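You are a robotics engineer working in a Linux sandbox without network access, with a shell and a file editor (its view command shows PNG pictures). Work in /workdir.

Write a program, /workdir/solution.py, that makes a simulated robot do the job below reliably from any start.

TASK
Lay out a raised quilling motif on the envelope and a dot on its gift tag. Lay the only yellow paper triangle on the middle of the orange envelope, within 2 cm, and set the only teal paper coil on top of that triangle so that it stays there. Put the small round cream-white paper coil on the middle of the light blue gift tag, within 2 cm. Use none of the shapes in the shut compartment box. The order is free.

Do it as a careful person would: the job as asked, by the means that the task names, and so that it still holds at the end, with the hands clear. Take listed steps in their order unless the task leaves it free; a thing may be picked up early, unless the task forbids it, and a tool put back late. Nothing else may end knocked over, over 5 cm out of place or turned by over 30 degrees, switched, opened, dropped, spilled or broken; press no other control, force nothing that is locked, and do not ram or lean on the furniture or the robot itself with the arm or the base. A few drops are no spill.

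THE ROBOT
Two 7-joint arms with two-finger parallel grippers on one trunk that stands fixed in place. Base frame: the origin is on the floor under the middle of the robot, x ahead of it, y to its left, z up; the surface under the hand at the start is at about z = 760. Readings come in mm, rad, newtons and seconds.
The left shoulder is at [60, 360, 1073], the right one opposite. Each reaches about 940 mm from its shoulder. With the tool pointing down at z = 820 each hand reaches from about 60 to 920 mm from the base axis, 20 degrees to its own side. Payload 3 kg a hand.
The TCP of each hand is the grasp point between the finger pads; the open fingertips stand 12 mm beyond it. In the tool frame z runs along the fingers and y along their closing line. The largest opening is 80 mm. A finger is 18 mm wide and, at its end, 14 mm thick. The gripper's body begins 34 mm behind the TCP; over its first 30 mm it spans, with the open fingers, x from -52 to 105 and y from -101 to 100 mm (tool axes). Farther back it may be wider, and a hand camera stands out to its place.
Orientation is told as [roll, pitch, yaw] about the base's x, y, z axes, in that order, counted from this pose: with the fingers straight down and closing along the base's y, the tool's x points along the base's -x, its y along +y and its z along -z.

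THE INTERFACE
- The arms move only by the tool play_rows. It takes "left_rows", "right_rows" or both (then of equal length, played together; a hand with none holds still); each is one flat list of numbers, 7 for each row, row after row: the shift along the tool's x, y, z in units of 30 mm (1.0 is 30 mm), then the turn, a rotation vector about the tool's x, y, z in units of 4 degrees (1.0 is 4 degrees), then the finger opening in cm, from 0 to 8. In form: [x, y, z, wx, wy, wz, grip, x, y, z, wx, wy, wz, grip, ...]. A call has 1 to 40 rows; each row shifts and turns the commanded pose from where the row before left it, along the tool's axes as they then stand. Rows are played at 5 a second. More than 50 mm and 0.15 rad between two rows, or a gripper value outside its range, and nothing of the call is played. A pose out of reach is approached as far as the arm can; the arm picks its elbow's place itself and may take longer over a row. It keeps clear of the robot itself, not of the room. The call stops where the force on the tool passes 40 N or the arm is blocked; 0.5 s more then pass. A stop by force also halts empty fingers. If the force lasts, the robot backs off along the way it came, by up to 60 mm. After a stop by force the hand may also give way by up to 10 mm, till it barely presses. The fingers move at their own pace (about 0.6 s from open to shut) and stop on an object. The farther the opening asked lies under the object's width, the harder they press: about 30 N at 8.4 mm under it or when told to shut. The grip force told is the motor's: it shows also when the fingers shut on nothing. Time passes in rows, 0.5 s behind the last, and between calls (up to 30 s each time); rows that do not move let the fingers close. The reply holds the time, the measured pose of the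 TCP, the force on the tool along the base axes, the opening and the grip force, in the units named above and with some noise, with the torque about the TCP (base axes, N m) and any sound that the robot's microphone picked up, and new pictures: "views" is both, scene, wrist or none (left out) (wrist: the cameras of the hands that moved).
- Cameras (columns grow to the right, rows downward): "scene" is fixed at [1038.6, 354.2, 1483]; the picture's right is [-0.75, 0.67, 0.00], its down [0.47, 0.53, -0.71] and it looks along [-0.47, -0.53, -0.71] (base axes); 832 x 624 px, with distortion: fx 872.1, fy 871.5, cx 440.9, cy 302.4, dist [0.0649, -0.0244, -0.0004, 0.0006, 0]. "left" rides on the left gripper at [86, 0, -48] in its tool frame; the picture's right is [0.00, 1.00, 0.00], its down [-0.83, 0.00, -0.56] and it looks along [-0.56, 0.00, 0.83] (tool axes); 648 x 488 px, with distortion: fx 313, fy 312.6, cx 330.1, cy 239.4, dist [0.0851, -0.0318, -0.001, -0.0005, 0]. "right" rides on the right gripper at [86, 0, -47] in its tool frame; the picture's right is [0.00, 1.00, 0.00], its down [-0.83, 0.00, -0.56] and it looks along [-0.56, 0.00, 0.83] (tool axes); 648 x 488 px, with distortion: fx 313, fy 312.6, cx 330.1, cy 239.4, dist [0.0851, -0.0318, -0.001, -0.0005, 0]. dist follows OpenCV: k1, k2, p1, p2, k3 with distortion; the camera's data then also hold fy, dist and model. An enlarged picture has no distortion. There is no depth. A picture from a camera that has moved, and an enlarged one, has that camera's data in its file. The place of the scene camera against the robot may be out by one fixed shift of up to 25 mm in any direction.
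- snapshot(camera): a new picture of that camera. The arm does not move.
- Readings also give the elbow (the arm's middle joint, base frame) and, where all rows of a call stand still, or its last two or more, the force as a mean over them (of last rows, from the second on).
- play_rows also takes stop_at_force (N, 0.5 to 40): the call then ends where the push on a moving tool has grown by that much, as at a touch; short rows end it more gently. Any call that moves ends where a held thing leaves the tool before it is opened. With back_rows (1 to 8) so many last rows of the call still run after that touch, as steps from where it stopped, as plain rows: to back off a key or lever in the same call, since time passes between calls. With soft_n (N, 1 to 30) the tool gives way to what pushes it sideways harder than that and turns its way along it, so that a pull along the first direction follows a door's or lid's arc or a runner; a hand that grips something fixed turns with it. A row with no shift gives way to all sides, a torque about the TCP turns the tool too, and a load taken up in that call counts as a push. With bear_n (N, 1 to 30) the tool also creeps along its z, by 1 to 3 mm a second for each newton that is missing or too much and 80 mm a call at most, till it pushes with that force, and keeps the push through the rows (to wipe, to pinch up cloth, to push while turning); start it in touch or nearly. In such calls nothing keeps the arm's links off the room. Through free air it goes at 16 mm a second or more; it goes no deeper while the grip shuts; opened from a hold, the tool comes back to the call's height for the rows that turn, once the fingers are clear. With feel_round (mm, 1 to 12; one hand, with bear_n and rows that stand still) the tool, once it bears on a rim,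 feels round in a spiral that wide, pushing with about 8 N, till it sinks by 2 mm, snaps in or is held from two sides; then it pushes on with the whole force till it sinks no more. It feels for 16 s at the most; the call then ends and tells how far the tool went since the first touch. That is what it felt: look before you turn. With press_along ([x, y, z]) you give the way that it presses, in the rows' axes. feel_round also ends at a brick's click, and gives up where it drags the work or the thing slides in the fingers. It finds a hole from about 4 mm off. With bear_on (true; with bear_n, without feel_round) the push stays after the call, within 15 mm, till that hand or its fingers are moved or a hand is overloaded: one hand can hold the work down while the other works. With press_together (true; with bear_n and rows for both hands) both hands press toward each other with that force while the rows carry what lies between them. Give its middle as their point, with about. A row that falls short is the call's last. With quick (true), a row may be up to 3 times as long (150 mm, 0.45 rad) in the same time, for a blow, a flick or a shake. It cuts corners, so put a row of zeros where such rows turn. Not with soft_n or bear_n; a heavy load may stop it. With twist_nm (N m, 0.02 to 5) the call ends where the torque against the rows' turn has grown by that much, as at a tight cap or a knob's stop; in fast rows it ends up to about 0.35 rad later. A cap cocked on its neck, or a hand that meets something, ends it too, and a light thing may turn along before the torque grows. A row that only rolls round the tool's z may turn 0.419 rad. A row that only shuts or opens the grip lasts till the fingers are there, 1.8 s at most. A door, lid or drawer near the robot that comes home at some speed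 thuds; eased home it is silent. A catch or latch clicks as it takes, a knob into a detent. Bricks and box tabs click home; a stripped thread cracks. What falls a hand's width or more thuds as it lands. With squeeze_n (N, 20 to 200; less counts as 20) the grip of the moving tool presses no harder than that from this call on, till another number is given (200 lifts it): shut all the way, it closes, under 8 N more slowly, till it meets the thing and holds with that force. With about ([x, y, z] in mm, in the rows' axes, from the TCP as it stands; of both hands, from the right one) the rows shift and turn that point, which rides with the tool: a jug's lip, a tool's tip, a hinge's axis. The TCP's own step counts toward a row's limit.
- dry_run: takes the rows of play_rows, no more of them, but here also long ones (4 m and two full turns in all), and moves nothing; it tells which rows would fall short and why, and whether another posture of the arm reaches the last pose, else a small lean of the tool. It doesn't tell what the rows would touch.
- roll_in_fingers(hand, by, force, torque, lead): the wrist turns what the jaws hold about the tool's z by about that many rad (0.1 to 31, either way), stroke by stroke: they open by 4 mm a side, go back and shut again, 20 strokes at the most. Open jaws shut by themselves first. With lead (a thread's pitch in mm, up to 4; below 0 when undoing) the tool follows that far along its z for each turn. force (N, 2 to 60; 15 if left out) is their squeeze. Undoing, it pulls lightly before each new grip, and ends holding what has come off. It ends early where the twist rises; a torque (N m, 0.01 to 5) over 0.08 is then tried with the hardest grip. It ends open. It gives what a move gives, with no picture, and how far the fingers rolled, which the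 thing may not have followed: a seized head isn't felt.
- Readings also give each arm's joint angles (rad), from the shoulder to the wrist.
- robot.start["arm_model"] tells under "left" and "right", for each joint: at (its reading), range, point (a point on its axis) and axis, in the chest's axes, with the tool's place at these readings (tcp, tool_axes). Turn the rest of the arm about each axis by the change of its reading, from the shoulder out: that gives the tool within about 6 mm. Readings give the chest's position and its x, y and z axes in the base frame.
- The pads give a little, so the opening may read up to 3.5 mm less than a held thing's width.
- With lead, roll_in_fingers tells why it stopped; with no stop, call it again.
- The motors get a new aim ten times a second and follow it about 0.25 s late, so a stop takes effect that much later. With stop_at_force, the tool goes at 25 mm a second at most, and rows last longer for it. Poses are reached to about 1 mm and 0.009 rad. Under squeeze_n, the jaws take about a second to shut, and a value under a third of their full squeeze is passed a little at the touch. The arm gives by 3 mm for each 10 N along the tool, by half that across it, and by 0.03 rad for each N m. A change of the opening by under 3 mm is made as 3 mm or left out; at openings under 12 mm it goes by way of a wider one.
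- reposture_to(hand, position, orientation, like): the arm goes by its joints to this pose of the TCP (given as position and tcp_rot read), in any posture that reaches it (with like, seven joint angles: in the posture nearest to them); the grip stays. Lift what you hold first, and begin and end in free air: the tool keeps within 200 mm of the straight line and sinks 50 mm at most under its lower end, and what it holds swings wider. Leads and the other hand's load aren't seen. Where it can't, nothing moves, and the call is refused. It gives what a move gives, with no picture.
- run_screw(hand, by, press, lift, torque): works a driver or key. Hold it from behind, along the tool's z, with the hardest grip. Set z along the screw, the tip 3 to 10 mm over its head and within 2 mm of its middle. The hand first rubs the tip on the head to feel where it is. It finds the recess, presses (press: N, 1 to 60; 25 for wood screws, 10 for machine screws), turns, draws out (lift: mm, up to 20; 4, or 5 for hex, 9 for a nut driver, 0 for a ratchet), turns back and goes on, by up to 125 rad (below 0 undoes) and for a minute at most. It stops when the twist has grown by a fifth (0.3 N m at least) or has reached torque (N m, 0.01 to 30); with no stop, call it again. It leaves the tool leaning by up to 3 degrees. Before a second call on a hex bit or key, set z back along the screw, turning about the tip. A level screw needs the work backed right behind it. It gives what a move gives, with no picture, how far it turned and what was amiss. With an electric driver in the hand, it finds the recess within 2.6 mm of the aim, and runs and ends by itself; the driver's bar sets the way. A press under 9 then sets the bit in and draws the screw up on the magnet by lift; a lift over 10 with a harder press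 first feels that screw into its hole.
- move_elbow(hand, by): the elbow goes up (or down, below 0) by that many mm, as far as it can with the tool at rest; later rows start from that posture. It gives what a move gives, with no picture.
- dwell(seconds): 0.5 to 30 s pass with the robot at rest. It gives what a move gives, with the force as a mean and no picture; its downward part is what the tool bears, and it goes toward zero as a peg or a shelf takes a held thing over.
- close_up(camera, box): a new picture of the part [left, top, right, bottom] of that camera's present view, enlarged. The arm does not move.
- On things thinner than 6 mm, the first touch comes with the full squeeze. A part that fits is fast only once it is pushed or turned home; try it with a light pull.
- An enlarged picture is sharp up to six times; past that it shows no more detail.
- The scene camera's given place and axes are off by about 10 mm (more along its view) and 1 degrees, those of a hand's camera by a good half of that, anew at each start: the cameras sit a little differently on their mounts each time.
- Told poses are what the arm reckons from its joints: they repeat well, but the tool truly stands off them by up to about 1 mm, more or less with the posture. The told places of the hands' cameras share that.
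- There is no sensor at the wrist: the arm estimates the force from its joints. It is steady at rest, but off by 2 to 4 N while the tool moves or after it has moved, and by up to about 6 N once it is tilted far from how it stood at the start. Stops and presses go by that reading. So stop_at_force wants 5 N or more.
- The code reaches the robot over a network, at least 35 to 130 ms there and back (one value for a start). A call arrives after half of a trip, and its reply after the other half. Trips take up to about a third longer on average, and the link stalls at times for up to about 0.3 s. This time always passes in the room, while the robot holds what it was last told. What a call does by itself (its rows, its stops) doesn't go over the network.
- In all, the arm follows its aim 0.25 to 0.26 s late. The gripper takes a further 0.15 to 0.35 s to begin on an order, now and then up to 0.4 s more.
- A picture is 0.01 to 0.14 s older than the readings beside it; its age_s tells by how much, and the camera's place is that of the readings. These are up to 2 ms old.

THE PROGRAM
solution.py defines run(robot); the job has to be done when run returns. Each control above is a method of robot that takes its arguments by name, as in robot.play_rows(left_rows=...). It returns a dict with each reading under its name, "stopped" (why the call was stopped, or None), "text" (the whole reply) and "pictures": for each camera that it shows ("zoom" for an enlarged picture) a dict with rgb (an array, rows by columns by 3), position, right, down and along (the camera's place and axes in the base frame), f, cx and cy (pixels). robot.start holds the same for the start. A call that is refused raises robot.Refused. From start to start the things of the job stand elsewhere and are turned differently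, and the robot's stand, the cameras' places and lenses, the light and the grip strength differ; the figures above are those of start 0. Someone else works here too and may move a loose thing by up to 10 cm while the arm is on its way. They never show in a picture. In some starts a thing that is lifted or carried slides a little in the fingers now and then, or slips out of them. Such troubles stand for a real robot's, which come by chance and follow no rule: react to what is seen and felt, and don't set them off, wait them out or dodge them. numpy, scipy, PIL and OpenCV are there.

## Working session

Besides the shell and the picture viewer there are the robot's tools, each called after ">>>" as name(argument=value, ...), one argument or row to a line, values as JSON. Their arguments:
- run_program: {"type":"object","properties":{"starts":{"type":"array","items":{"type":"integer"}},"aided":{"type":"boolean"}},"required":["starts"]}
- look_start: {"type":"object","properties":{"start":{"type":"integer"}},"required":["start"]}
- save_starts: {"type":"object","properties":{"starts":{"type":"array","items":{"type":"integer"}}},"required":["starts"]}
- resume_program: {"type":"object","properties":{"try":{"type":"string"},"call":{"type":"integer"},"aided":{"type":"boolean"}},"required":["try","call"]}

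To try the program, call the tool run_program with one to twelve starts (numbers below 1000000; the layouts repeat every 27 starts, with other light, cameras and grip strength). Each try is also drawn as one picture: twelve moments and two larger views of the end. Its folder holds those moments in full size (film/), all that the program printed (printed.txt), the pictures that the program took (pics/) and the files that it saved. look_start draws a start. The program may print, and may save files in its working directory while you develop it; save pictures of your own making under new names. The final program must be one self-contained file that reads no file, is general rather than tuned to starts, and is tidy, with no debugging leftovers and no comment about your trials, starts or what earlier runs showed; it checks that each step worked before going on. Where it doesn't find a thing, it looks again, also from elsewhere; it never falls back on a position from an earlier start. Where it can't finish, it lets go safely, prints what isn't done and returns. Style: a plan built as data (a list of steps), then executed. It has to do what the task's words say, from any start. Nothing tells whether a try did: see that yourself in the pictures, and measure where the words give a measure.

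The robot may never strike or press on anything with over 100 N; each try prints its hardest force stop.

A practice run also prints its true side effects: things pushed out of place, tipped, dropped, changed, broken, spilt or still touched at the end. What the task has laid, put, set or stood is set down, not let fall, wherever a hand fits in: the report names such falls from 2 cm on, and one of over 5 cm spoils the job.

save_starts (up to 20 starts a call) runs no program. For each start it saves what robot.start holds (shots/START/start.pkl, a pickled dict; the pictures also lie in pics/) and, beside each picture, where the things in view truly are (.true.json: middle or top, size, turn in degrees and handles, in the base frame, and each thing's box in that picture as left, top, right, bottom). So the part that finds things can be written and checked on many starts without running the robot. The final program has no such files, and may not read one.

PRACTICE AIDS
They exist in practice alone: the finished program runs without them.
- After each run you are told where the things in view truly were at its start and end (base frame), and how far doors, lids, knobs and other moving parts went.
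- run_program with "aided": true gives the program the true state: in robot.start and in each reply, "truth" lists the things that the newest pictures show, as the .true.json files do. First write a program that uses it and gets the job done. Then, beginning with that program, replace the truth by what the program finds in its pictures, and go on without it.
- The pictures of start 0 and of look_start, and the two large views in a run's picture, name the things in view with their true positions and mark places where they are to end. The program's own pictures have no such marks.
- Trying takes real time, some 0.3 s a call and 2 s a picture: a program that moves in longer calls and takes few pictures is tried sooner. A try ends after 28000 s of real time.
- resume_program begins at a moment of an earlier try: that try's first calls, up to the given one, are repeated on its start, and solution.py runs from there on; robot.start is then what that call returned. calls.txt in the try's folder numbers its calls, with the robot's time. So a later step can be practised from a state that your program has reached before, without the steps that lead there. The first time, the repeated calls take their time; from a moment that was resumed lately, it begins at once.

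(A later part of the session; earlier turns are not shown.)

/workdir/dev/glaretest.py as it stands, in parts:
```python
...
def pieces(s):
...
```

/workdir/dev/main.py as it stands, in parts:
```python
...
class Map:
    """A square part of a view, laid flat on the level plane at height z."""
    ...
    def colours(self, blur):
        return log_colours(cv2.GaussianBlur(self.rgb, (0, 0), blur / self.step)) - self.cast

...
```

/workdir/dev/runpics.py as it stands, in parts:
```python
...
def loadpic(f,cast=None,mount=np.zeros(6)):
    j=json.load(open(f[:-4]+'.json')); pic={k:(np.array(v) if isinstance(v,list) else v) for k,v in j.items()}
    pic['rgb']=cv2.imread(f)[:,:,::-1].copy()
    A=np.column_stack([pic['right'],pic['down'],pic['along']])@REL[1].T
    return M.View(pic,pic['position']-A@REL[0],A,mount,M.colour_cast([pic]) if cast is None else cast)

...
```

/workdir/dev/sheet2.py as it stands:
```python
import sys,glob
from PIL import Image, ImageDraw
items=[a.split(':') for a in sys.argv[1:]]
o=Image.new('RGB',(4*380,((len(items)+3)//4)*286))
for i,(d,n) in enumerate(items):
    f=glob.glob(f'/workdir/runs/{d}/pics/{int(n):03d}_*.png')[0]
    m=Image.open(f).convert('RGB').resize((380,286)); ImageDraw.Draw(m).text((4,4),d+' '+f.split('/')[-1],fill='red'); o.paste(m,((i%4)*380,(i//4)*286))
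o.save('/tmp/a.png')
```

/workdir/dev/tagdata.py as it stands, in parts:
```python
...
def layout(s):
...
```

```bash
cd /workdir && python3 dev/sheet2.py 071_start327:130 071_start327:134 071_start327:136 071_start327:145 071_start329:123 071_start329:126 071_start329:128 071_start329:137
```

```text
(no output)
```

View /tmp/a.png

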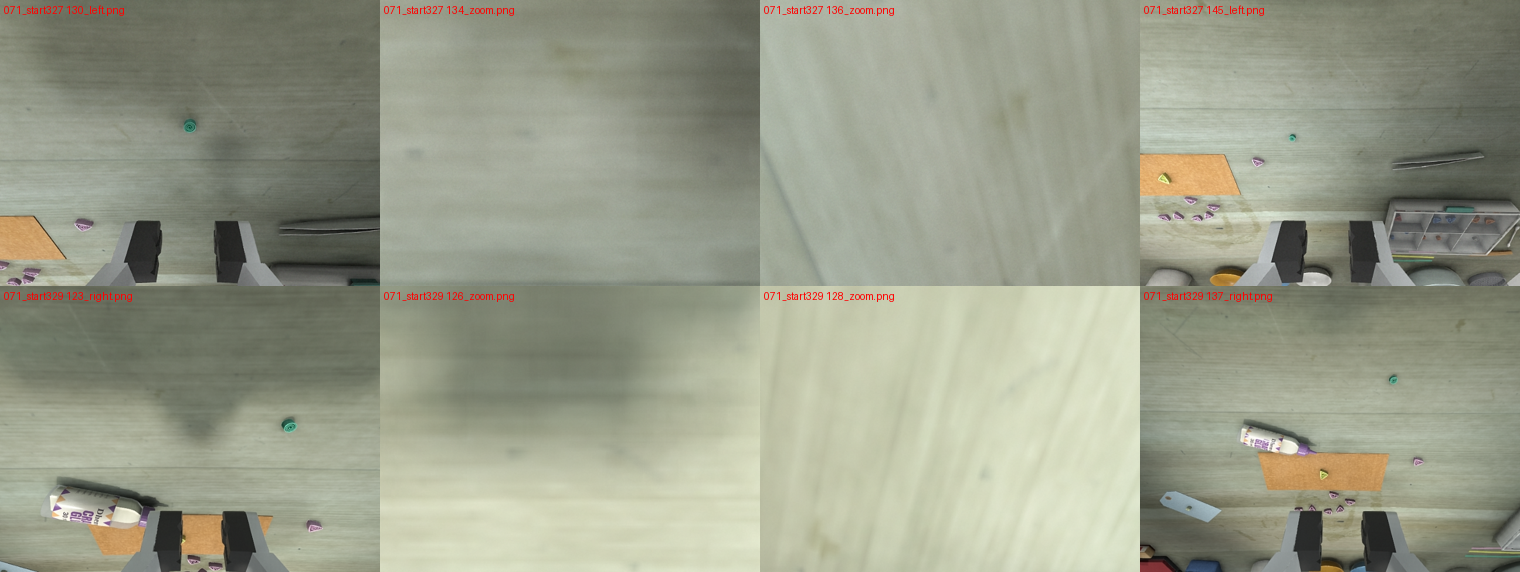

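>>> save_starts(
  starts=[1000,1001,1002,1003,1004,1005,1006,1007,1008,1009,1010,1011,1012,1013,1014,1015,1016,1017,1018,1019],
)

```text
shots/1000: start.pkl, pics/000_scene.true.json, pics/000_right.true.json, pics/000_left.true.json
shots/1001: start.pkl, pics/000_scene.true.json, pics/000_right.true.json, pics/000_left.true.json
shots/1002: start.pkl, pics/000_scene.true.json, pics/000_right.true.json, pics/000_left.true.json
shots/1003: start.pkl, pics/000_scene.true.json, pics/000_right.true.json, pics/000_left.true.json
shots/1004: start.pkl, pics/000_scene.true.json, pics/000_right.true.json, pics/000_left.true.json
shots/1005: start.pkl, pics/000_scene.true.json, pics/000_right.true.json, pics/000_left.true.json
shots/1006: start.pkl, pics/000_scene.true.json, pics/000_right.true.json, pics/000_left.true.json
shots/1007: start.pkl, pics/000_scene.true.json, pics/000_right.true.json, pics/000_left.true.json
shots/1008: start.pkl, pics/000_scene.true.json, pics/000_right.true.json, pics/000_left.true.json
shots/1009: start.pkl, pics/000_scene.true.json, pics/000_right.true.json, pics/000_left.true.json
shots/1010: start.pkl, pics/000_scene.true.json, pics/000_right.true.json, pics/000_left.true.json
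shots/1011: start.pkl, pics/000_scene.true.json, pics/000_right.true.json, pics/000_left.true.json
shots/1012: start.pkl, pics/000_scene.true.json, pics/000_right.true.json, pics/000_left.true.json
shots/1013: start.pkl, pics/000_scene.true.json, pics/000_right.true.json, pics/000_left.true.json
shots/1014: start.pkl, pics/000_scene.true.json, pics/000_right.true.json, pics/000_left.true.json
shots/1015: start.pkl, pics/000_scene.true.json, pics/000_right.true.json, pics/000_left.true.json
shots/1016: start.pkl, pics/000_scene.true.json, pics/000_right.true.json, pics/000_left.true.json
shots/1017: start.pkl, pics/000_scene.true.json, pics/000_right.true.json, pics/000_left.true.json
shots/1018: start.pkl, pics/000_scene.true.json, pics/000_right.true.json, pics/000_left.true.json
shots/1019: start.pkl, pics/000_scene.true.json, pics/000_right.true.json, pics/000_left.true.json
```

>>> save_starts(
  starts=[1020,1021,1022,1023,1024,1025,1026,1027,1028,1029,1030,1031,1032,1033,1034,1035,1036,1037,1038,1039],
)

```text
shots/1020: start.pkl, pics/000_scene.true.json, pics/000_right.true.json, pics/000_left.true.json
shots/1021: start.pkl, pics/000_scene.true.json, pics/000_right.true.json, pics/000_left.true.json
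shots/1022: start.pkl, pics/000_scene.true.json, pics/000_right.true.json, pics/000_left.true.json
shots/1023: start.pkl, pics/000_scene.true.json, pics/000_right.true.json, pics/000_left.true.json
shots/1024: start.pkl, pics/000_scene.true.json, pics/000_right.true.json, pics/000_left.true.json
shots/1025: start.pkl, pics/000_scene.true.json, pics/000_right.true.json, pics/000_left.true.json
shots/1026: start.pkl, pics/000_scene.true.json, pics/000_right.true.json, pics/000_left.true.json
shots/1027: start.pkl, pics/000_scene.true.json, pics/000_right.true.json, pics/000_left.true.json
shots/1028: start.pkl, pics/000_scene.true.json, pics/000_right.true.json, pics/000_left.true.json
shots/1029: start.pkl, pics/000_scene.true.json, pics/000_right.true.json, pics/000_left.true.json
shots/1030: start.pkl, pics/000_scene.true.json, pics/000_right.true.json, pics/000_left.true.json
shots/1031: start.pkl, pics/000_scene.true.json, pics/000_right.true.json, pics/000_left.true.json
shots/1032: start.pkl, pics/000_scene.true.json, pics/000_right.true.json, pics/000_left.true.json
shots/1033: start.pkl, pics/000_scene.true.json, pics/000_right.true.json, pics/000_left.true.json
shots/1034: start.pkl, pics/000_scene.true.json, pics/000_right.true.json, pics/000_left.true.json
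shots/1035: start.pkl, pics/000_scene.true.json, pics/000_right.true.json, pics/000_left.true.json
shots/1036: start.pkl, pics/000_scene.true.json, pics/000_right.true.json, pics/000_left.true.json
shots/1037: start.pkl, pics/000_scene.true.json, pics/000_right.true.json, pics/000_left.true.json
shots/1038: start.pkl, pics/000_scene.true.json, pics/000_right.true.json, pics/000_left.true.json
shots/1039: start.pkl, pics/000_scene.true.json, pics/000_right.true.json, pics/000_left.true.json
```

>>> save_starts(
  starts=[1040,1041,1042,1043,1044,1045,1046,1047,1048,1049,1050,1051,1052,1053,1054,1055,1056,1057,1058,1059],
)

```text
shots/1040: start.pkl, pics/000_scene.true.json, pics/000_right.true.json, pics/000_left.true.json
shots/1041: start.pkl, pics/000_scene.true.json, pics/000_right.true.json, pics/000_left.true.json
shots/1042: start.pkl, pics/000_scene.true.json, pics/000_right.true.json, pics/000_left.true.json
shots/1043: start.pkl, pics/000_scene.true.json, pics/000_right.true.json, pics/000_left.true.json
shots/1044: start.pkl, pics/000_scene.true.json, pics/000_right.true.json, pics/000_left.true.json
shots/1045: start.pkl, pics/000_scene.true.json, pics/000_right.true.json, pics/000_left.true.json
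shots/1046: start.pkl, pics/000_scene.true.json, pics/000_right.true.json, pics/000_left.true.json
shots/1047: start.pkl, pics/000_scene.true.json, pics/000_right.true.json, pics/000_left.true.json
shots/1048: start.pkl, pics/000_scene.true.json, pics/000_right.true.json, pics/000_left.true.json
shots/1049: start.pkl, pics/000_scene.true.json, pics/000_right.true.json, pics/000_left.true.json
shots/1050: start.pkl, pics/000_scene.true.json, pics/000_right.true.json, pics/000_left.true.json
shots/1051: start.pkl, pics/000_scene.true.json, pics/000_right.true.json, pics/000_left.true.json
shots/1052: start.pkl, pics/000_scene.true.json, pics/000_right.true.json, pics/000_left.true.json
shots/1053: start.pkl, pics/000_scene.true.json, pics/000_right.true.json, pics/000_left.true.json
shots/1054: start.pkl, pics/000_scene.true.json, pics/000_right.true.json, pics/000_left.true.json
shots/1055: start.pkl, pics/000_scene.true.json, pics/000_right.true.json, pics/000_left.true.json
shots/1056: start.pkl, pics/000_scene.true.json, pics/000_right.true.json, pics/000_left.true.json
shots/1057: start.pkl, pics/000_scene.true.json, pics/000_right.true.json, pics/000_left.true.json
shots/1058: start.pkl, pics/000_scene.true.json, pics/000_right.true.json, pics/000_left.true.json
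shots/1059: start.pkl, pics/000_scene.true.json, pics/000_right.true.json, pics/000_left.true.json
```

>>> save_starts(
  starts=[1060,1061,1062,1063,1064,1065,1066,1067,1068,1069,1070,1071,1072,1073,1074,1075,1076,1077,1078,1079],
)

```text
shots/1060: start.pkl, pics/000_scene.true.json, pics/000_right.true.json, pics/000_left.true.json
shots/1061: start.pkl, pics/000_scene.true.json, pics/000_right.true.json, pics/000_left.true.json
shots/1062: start.pkl, pics/000_scene.true.json, pics/000_right.true.json, pics/000_left.true.json
shots/1063: start.pkl, pics/000_scene.true.json, pics/000_right.true.json, pics/000_left.true.json
shots/1064: start.pkl, pics/000_scene.true.json, pics/000_right.true.json, pics/000_left.true.json
shots/1065: start.pkl, pics/000_scene.true.json, pics/000_right.true.json, pics/000_left.true.json
shots/1066: start.pkl, pics/000_scene.true.json, pics/000_right.true.json, pics/000_left.true.json
shots/1067: start.pkl, pics/000_scene.true.json, pics/000_right.true.json, pics/000_left.true.json
shots/1068: start.pkl, pics/000_scene.true.json, pics/000_right.true.json, pics/000_left.true.json
shots/1069: start.pkl, pics/000_scene.true.json, pics/000_right.true.json, pics/000_left.true.json
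shots/1070: start.pkl, pics/000_scene.true.json, pics/000_right.true.json, pics/000_left.true.json
shots/1071: start.pkl, pics/000_scene.true.json, pics/000_right.true.json, pics/000_left.true.json
shots/1072: start.pkl, pics/000_scene.true.json, pics/000_right.true.json, pics/000_left.true.json
shots/1073: start.pkl, pics/000_scene.true.json, pics/000_right.true.json, pics/000_left.true.json
shots/1074: start.pkl, pics/000_scene.true.json, pics/000_right.true.json, pics/000_left.true.json
shots/1075: start.pkl, pics/000_scene.true.json, pics/000_right.true.json, pics/000_left.true.json
shots/1076: start.pkl, pics/000_scene.true.json, pics/000_right.true.json, pics/000_left.true.json
shots/1077: start.pkl, pics/000_scene.true.json, pics/000_right.true.json, pics/000_left.true.json
shots/1078: start.pkl, pics/000_scene.true.json, pics/000_right.true.json, pics/000_left.true.json
shots/1079: start.pkl, pics/000_scene.true.json, pics/000_right.true.json, pics/000_left.true.json
```

>>> save_starts(
  starts=[1080,1081,1082,1083,1084,1085,1086,1087,1088,1089,1090,1091,1092,1093,1094,1095,1096,1097,1098,1099],
)

```text
shots/1080: start.pkl, pics/000_scene.true.json, pics/000_right.true.json, pics/000_left.true.json
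shots/1081: start.pkl, pics/000_scene.true.json, pics/000_right.true.json, pics/000_left.true.json
shots/1082: start.pkl, pics/000_scene.true.json, pics/000_right.true.json, pics/000_left.true.json
shots/1083: start.pkl, pics/000_scene.true.json, pics/000_right.true.json, pics/000_left.true.json
shots/1084: start.pkl, pics/000_scene.true.json, pics/000_right.true.json, pics/000_left.true.json
shots/1085: start.pkl, pics/000_scene.true.json, pics/000_right.true.json, pics/000_left.true.json
shots/1086: start.pkl, pics/000_scene.true.json, pics/000_right.true.json, pics/000_left.true.json
shots/1087: start.pkl, pics/000_scene.true.json, pics/000_right.true.json, pics/000_left.true.json
shots/1088: start.pkl, pics/000_scene.true.json, pics/000_right.true.json, pics/000_left.true.json
shots/1089: start.pkl, pics/000_scene.true.json, pics/000_right.true.json, pics/000_left.true.json
shots/1090: start.pkl, pics/000_scene.true.json, pics/000_right.true.json, pics/000_left.true.json
shots/1091: start.pkl, pics/000_scene.true.json, pics/000_right.true.json, pics/000_left.true.json
shots/1092: start.pkl, pics/000_scene.true.json, pics/000_right.true.json, pics/000_left.true.json
shots/1093: start.pkl, pics/000_scene.true.json, pics/000_right.true.json, pics/000_left.true.json
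shots/1094: start.pkl, pics/000_scene.true.json, pics/000_right.true.json, pics/000_left.true.json
shots/1095: start.pkl, pics/000_scene.true.json, pics/000_right.true.json, pics/000_left.true.json
shots/1096: start.pkl, pics/000_scene.true.json, pics/000_right.true.json, pics/000_left.true.json
shots/1097: start.pkl, pics/000_scene.true.json, pics/000_right.true.json, pics/000_left.true.json
shots/1098: start.pkl, pics/000_scene.true.json, pics/000_right.true.json, pics/000_left.true.json
shots/1099: start.pkl, pics/000_scene.true.json, pics/000_right.true.json, pics/000_left.true.json
```

>>> save_starts(
  starts=[1100,1101,1102,1103,1104,1105,1106,1107,1108,1109,1110,1111,1112,1113,1114,1115,1116,1117,1118,1119],
)

```text
shots/1100: start.pkl, pics/000_scene.true.json, pics/000_right.true.json, pics/000_left.true.json
shots/1101: start.pkl, pics/000_scene.true.json, pics/000_right.true.json, pics/000_left.true.json
shots/1102: start.pkl, pics/000_scene.true.json, pics/000_right.true.json, pics/000_left.true.json
shots/1103: start.pkl, pics/000_scene.true.json, pics/000_right.true.json, pics/000_left.true.json
shots/1104: start.pkl, pics/000_scene.true.json, pics/000_right.true.json, pics/000_left.true.json
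shots/1105: start.pkl, pics/000_scene.true.json, pics/000_right.true.json, pics/000_left.true.json
shots/1106: start.pkl, pics/000_scene.true.json, pics/000_right.true.json, pics/000_left.true.json
shots/1107: start.pkl, pics/000_scene.true.json, pics/000_right.true.json, pics/000_left.true.json
shots/1108: start.pkl, pics/000_scene.true.json, pics/000_right.true.json, pics/000_left.true.json
shots/1109: start.pkl, pics/000_scene.true.json, pics/000_right.true.json, pics/000_left.true.json
shots/1110: start.pkl, pics/000_scene.true.json, pics/000_right.true.json, pics/000_left.true.json
shots/1111: start.pkl, pics/000_scene.true.json, pics/000_right.true.json, pics/000_left.true.json
shots/1112: start.pkl, pics/000_scene.true.json, pics/000_right.true.json, pics/000_left.true.json
shots/1113: start.pkl, pics/000_scene.true.json, pics/000_right.true.json, pics/000_left.true.json
shots/1114: start.pkl, pics/000_scene.true.json, pics/000_right.true.json, pics/000_left.true.json
shots/1115: start.pkl, pics/000_scene.true.json, pics/000_right.true.json, pics/000_left.true.json
shots/1116: start.pkl, pics/000_scene.true.json, pics/000_right.true.json, pics/000_left.true.json
shots/1117: start.pkl, pics/000_scene.true.json, pics/000_right.true.json, pics/000_left.true.json
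shots/1118: start.pkl, pics/000_scene.true.json, pics/000_right.true.json, pics/000_left.true.json
shots/1119: start.pkl, pics/000_scene.true.json, pics/000_right.true.json, pics/000_left.true.json
```

>>> save_starts(
  starts=[1120,1121,1122,1123,1124,1125,1126,1127,1128,1129,1130,1131,1132,1133,1134,1135,1136,1137,1138,1139],
)

```text
shots/1120: start.pkl, pics/000_scene.true.json, pics/000_right.true.json, pics/000_left.true.json
shots/1121: start.pkl, pics/000_scene.true.json, pics/000_right.true.json, pics/000_left.true.json
shots/1122: start.pkl, pics/000_scene.true.json, pics/000_right.true.json, pics/000_left.true.json
shots/1123: start.pkl, pics/000_scene.true.json, pics/000_right.true.json, pics/000_left.true.json
shots/1124: start.pkl, pics/000_scene.true.json, pics/000_right.true.json, pics/000_left.true.json
shots/1125: start.pkl, pics/000_scene.true.json, pics/000_right.true.json, pics/000_left.true.json
shots/1126: start.pkl, pics/000_scene.true.json, pics/000_right.true.json, pics/000_left.true.json
shots/1127: start.pkl, pics/000_scene.true.json, pics/000_right.true.json, pics/000_left.true.json
shots/1128: start.pkl, pics/000_scene.true.json, pics/000_right.true.json, pics/000_left.true.json
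shots/1129: start.pkl, pics/000_scene.true.json, pics/000_right.true.json, pics/000_left.true.json
shots/1130: start.pkl, pics/000_scene.true.json, pics/000_right.true.json, pics/000_left.true.json
shots/1131: start.pkl, pics/000_scene.true.json, pics/000_right.true.json, pics/000_left.true.json
shots/1132: start.pkl, pics/000_scene.true.json, pics/000_right.true.json, pics/000_left.true.json
shots/1133: start.pkl, pics/000_scene.true.json, pics/000_right.true.json, pics/000_left.true.json
shots/1134: start.pkl, pics/000_scene.true.json, pics/000_right.true.json, pics/000_left.true.json
shots/1135: start.pkl, pics/000_scene.true.json, pics/000_right.true.json, pics/000_left.true.json
shots/1136: start.pkl, pics/000_scene.true.json, pics/000_right.true.json, pics/000_left.true.json
shots/1137: start.pkl, pics/000_scene.true.json, pics/000_right.true.json, pics/000_left.true.json
shots/1138: start.pkl, pics/000_scene.true.json, pics/000_right.true.json, pics/000_left.true.json
shots/1139: start.pkl, pics/000_scene.true.json, pics/000_right.true.json, pics/000_left.true.json
```

>>> save_starts(
  starts=[1140,1141,1142,1143,1144,1145,1146,1147,1148,1149,1150,1151,1152,1153,1154,1155,1156,1157,1158,1159],
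)

```text
shots/1140: start.pkl, pics/000_scene.true.json, pics/000_right.true.json, pics/000_left.true.json
shots/1141: start.pkl, pics/000_scene.true.json, pics/000_right.true.json, pics/000_left.true.json
shots/1142: start.pkl, pics/000_scene.true.json, pics/000_right.true.json, pics/000_left.true.json
shots/1143: start.pkl, pics/000_scene.true.json, pics/000_right.true.json, pics/000_left.true.json
shots/1144: start.pkl, pics/000_scene.true.json, pics/000_right.true.json, pics/000_left.true.json
shots/1145: start.pkl, pics/000_scene.true.json, pics/000_right.true.json, pics/000_left.true.json
shots/1146: start.pkl, pics/000_scene.true.json, pics/000_right.true.json, pics/000_left.true.json
shots/1147: start.pkl, pics/000_scene.true.json, pics/000_right.true.json, pics/000_left.true.json
shots/1148: start.pkl, pics/000_scene.true.json, pics/000_right.true.json, pics/000_left.true.json
shots/1149: start.pkl, pics/000_scene.true.json, pics/000_right.true.json, pics/000_left.true.json
shots/1150: start.pkl, pics/000_scene.true.json, pics/000_right.true.json, pics/000_left.true.json
shots/1151: start.pkl, pics/000_scene.true.json, pics/000_right.true.json, pics/000_left.true.json
shots/1152: start.pkl, pics/000_scene.true.json, pics/000_right.true.json, pics/000_left.true.json
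shots/1153: start.pkl, pics/000_scene.true.json, pics/000_right.true.json, pics/000_left.true.json
shots/1154: start.pkl, pics/000_scene.true.json, pics/000_right.true.json, pics/000_left.true.json
shots/1155: start.pkl, pics/000_scene.true.json, pics/000_right.true.json, pics/000_left.true.json
shots/1156: start.pkl, pics/000_scene.true.json, pics/000_right.true.json, pics/000_left.true.json
shots/1157: start.pkl, pics/000_scene.true.json, pics/000_right.true.json, pics/000_left.true.json
shots/1158: start.pkl, pics/000_scene.true.json, pics/000_right.true.json, pics/000_left.true.json
shots/1159: start.pkl, pics/000_scene.true.json, pics/000_right.true.json, pics/000_left.true.json
```

>>> save_starts(
  starts=[1160,1161,1162,1163,1164,1165,1166,1167,1168,1169,1170,1171,1172,1173,1174,1175,1176,1177,1178,1179],
)

```text
shots/1160: start.pkl, pics/000_scene.true.json, pics/000_right.true.json, pics/000_left.true.json
shots/1161: start.pkl, pics/000_scene.true.json, pics/000_right.true.json, pics/000_left.true.json
shots/1162: start.pkl, pics/000_scene.true.json, pics/000_right.true.json, pics/000_left.true.json
shots/1163: start.pkl, pics/000_scene.true.json, pics/000_right.true.json, pics/000_left.true.json
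shots/1164: start.pkl, pics/000_scene.true.json, pics/000_right.true.json, pics/000_left.true.json
shots/1165: start.pkl, pics/000_scene.true.json, pics/000_right.true.json, pics/000_left.true.json
shots/1166: start.pkl, pics/000_scene.true.json, pics/000_right.true.json, pics/000_left.true.json
shots/1167: start.pkl, pics/000_scene.true.json, pics/000_right.true.json, pics/000_left.true.json
shots/1168: start.pkl, pics/000_scene.true.json, pics/000_right.true.json, pics/000_left.true.json
shots/1169: start.pkl, pics/000_scene.true.json, pics/000_right.true.json, pics/000_left.true.json
shots/1170: start.pkl, pics/000_scene.true.json, pics/000_right.true.json, pics/000_left.true.json
shots/1171: start.pkl, pics/000_scene.true.json, pics/000_right.true.json, pics/000_left.true.json
shots/1172: start.pkl, pics/000_scene.true.json, pics/000_right.true.json, pics/000_left.true.json
shots/1173: start.pkl, pics/000_scene.true.json, pics/000_right.true.json, pics/000_left.true.json
shots/1174: start.pkl, pics/000_scene.true.json, pics/000_right.true.json, pics/000_left.true.json
shots/1175: start.pkl, pics/000_scene.true.json, pics/000_right.true.json, pics/000_left.true.json
shots/1176: start.pkl, pics/000_scene.true.json, pics/000_right.true.json, pics/000_left.true.json
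shots/1177: start.pkl, pics/000_scene.true.json, pics/000_right.true.json, pics/000_left.true.json
shots/1178: start.pkl, pics/000_scene.true.json, pics/000_right.true.json, pics/000_left.true.json
shots/1179: start.pkl, pics/000_scene.true.json, pics/000_right.true.json, pics/000_left.true.json
```

>>> save_starts(
  starts=[1180,1181,1182,1183,1184,1185,1186,1187,1188,1189,1190,1191,1192,1193,1194,1195,1196,1197,1198,1199],
)

```text
shots/1180: start.pkl, pics/000_scene.true.json, pics/000_right.true.json, pics/000_left.true.json
shots/1181: start.pkl, pics/000_scene.true.json, pics/000_right.true.json, pics/000_left.true.json
shots/1182: start.pkl, pics/000_scene.true.json, pics/000_right.true.json, pics/000_left.true.json
shots/1183: start.pkl, pics/000_scene.true.json, pics/000_right.true.json, pics/000_left.true.json
shots/1184: start.pkl, pics/000_scene.true.json, pics/000_right.true.json, pics/000_left.true.json
shots/1185: start.pkl, pics/000_scene.true.json, pics/000_right.true.json, pics/000_left.true.json
shots/1186: start.pkl, pics/000_scene.true.json, pics/000_right.true.json, pics/000_left.true.json
shots/1187: start.pkl, pics/000_scene.true.json, pics/000_right.true.json, pics/000_left.true.json
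shots/1188: start.pkl, pics/000_scene.true.json, pics/000_right.true.json, pics/000_left.true.json
shots/1189: start.pkl, pics/000_scene.true.json, pics/000_right.true.json, pics/000_left.true.json
shots/1190: start.pkl, pics/000_scene.true.json, pics/000_right.true.json, pics/000_left.true.json
shots/1191: start.pkl, pics/000_scene.true.json, pics/000_right.true.json, pics/000_left.true.json
shots/1192: start.pkl, pics/000_scene.true.json, pics/000_right.true.json, pics/000_left.true.json
shots/1193: start.pkl, pics/000_scene.true.json, pics/000_right.true.json, pics/000_left.true.json
shots/1194: start.pkl, pics/000_scene.true.json, pics/000_right.true.json, pics/000_left.true.json
shots/1195: start.pkl, pics/000_scene.true.json, pics/000_right.true.json, pics/000_left.true.json
shots/1196: start.pkl, pics/000_scene.true.json, pics/000_right.true.json, pics/000_left.true.json
shots/1197: start.pkl, pics/000_scene.true.json, pics/000_right.true.json, pics/000_left.true.json
shots/1198: start.pkl, pics/000_scene.true.json, pics/000_right.true.json, pics/000_left.true.json
shots/1199: start.pkl, pics/000_scene.true.json, pics/000_right.true.json, pics/000_left.true.json
```

```bash
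cd /workdir/dev && cat > extremes.py <<'E'
from glaretest import *
def stats(d,s):
    env,tag,beige=layout(s); P=pieces(s); o={}
    L=[];
    for side in('left','right'):
        v=loadpic(f'{d}/pics/000_{side}.png')
        g=cv2.cvtColor(v.picture['rgb'],cv2.COLOR_RGB2GRAY).astype(np.float32)
        o['noise_'+side]=1.48*np.median(np.abs(g-cv2.GaussianBlur(g,(0,0),1.2))[40:280])/np.median(g[40:280])
        f=g[330:470]; gr=np.hypot(cv2.Sobel(f,-1,1,0),cv2.Sobel(f,-1,0,1)); g2=cv2.GaussianBlur(f,(0,0),2); gr2=np.hypot(cv2.Sobel(g2,-1,1,0),cv2.Sobel(g2,-1,0,1))
        o['blur_'+side]=np.percentile(gr2,99.5)/np.percentile(gr,99.5)
        o['red_'+side],o['yel_'+side]=v.cast.ravel()[1:]
        if side=='right' and M.CREAM in P:
            m=M.Map(v,P[M.CREAM],30,2,760); 
            if m.seen.mean()>0.5:
                c=np.median(m.colours(1)[:,m.seen],1); o['light_cream']=c[0]; o['hue_cream']=c[2]; o['redhue_cream']=c[1]
        m=M.Map(v,env+[-100,0],40,2,760)
        if m.seen.mean()>0.5: o['mid_'+side]=np.median(m.colours(1)[0][m.seen])
    return o
if __name__=='__main__':
    S={s:stats(f'/workdir/shots/{s}',s) for s in range(1000,1200)}
    ref={348:stats('/workdir/runs/072_start348',348)}
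    for k in sorted({k for o in S.values() for k in o}):
        v=sorted([(o[k],s) for s,o in S.items() if k in o])
        print(k,len(v),'lo',[(s,round(float(x),3)) for x,s in v[:3]],'med %.3f'%v[len(v)//2][0],'hi',[(s,round(float(x),3)) for x,s in v[-4:]],'348:',round(float(ref[348].get(k,0)),3))
E
python3 extremes.py 2>&1 | grep -v -i warn
```

```text
blur_left 200 lo [(1184, 0.362), (1114, 0.367), (1028, 0.37)] med 0.449 hi [(1015, 0.573), (1041, 0.574), (1135, 0.576), (1168, 0.578)] 348: 0.491
blur_right 200 lo [(1089, 0.356), (1092, 0.357), (1061, 0.357)] med 0.453 hi [(1199, 0.57), (1072, 0.579), (1021, 0.581), (1120, 0.59)] 348: 0.463
hue_cream 116 lo [(1180, -0.063), (1050, -0.058), (1077, -0.057)] med 0.011 hi [(1128, 0.036), (1191, 0.036), (1186, 0.036), (1100, 0.039)] 348: -0.055
light_cream 116 lo [(1171, 4.435), (1186, 4.511), (1036, 4.52)] med 4.780 hi [(1050, 5.086), (1134, 5.091), (1161, 5.16), (1116, 5.164)] 348: 5.342
mid_left 184 lo [(1158, 4.755), (1171, 4.795), (1042, 4.799)] med 5.030 hi [(1011, 5.275), (1083, 5.282), (1176, 5.287), (1116, 5.364)] 348: 5.377
mid_right 137 lo [(1023, 4.79), (1170, 4.823), (1177, 4.843)] med 5.039 hi [(1176, 5.279), (1020, 5.292), (1161, 5.305), (1017, 5.307)] 348: 5.378
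noise_left 200 lo [(1134, 0.007), (1050, 0.008), (1094, 0.008)] med 0.013 hi [(1034, 0.022), (1009, 0.022), (1127, 0.022), (1075, 0.025)] 348: 0.008
noise_right 200 lo [(1076, 0.008), (1054, 0.008), (1140, 0.009)] med 0.014 hi [(1095, 0.022), (1009, 0.023), (1028, 0.025), (1023, 0.026)] 348: 0.01
red_left 200 lo [(1153, -0.171), (1145, -0.107), (1179, -0.097)] med -0.028 hi [(1121, 0.049), (1119, 0.053), (1112, 0.076), (1002, 0.099)] 348: -0.007
red_right 200 lo [(1087, -0.132), (1069, -0.126), (1090, -0.122)] med -0.027 hi [(1026, 0.037), (1094, 0.043), (1180, 0.052), (1153, 0.102)] 348: -0.029
redhue_cream 116 lo [(1072, -0.016), (1006, -0.015), (1091, -0.014)] med 0.009 hi [(1026, 0.029), (1191, 0.029), (1136, 0.03), (1134, 0.032)] 348: 0.001
yel_left 200 lo [(1153, 0.04), (1030, 0.067), (1082, 0.07)] med 0.135 hi [(1033, 0.194), (1019, 0.195), (1021, 0.196), (1002, 0.201)] 348: 0.095
yel_right 200 lo [(1030, 0.054), (1173, 0.064), (1082, 0.068)] med 0.141 hi [(1019, 0.198), (1180, 0.205), (1153, 0.214), (1094, 0.228)] 348: 0.113
```

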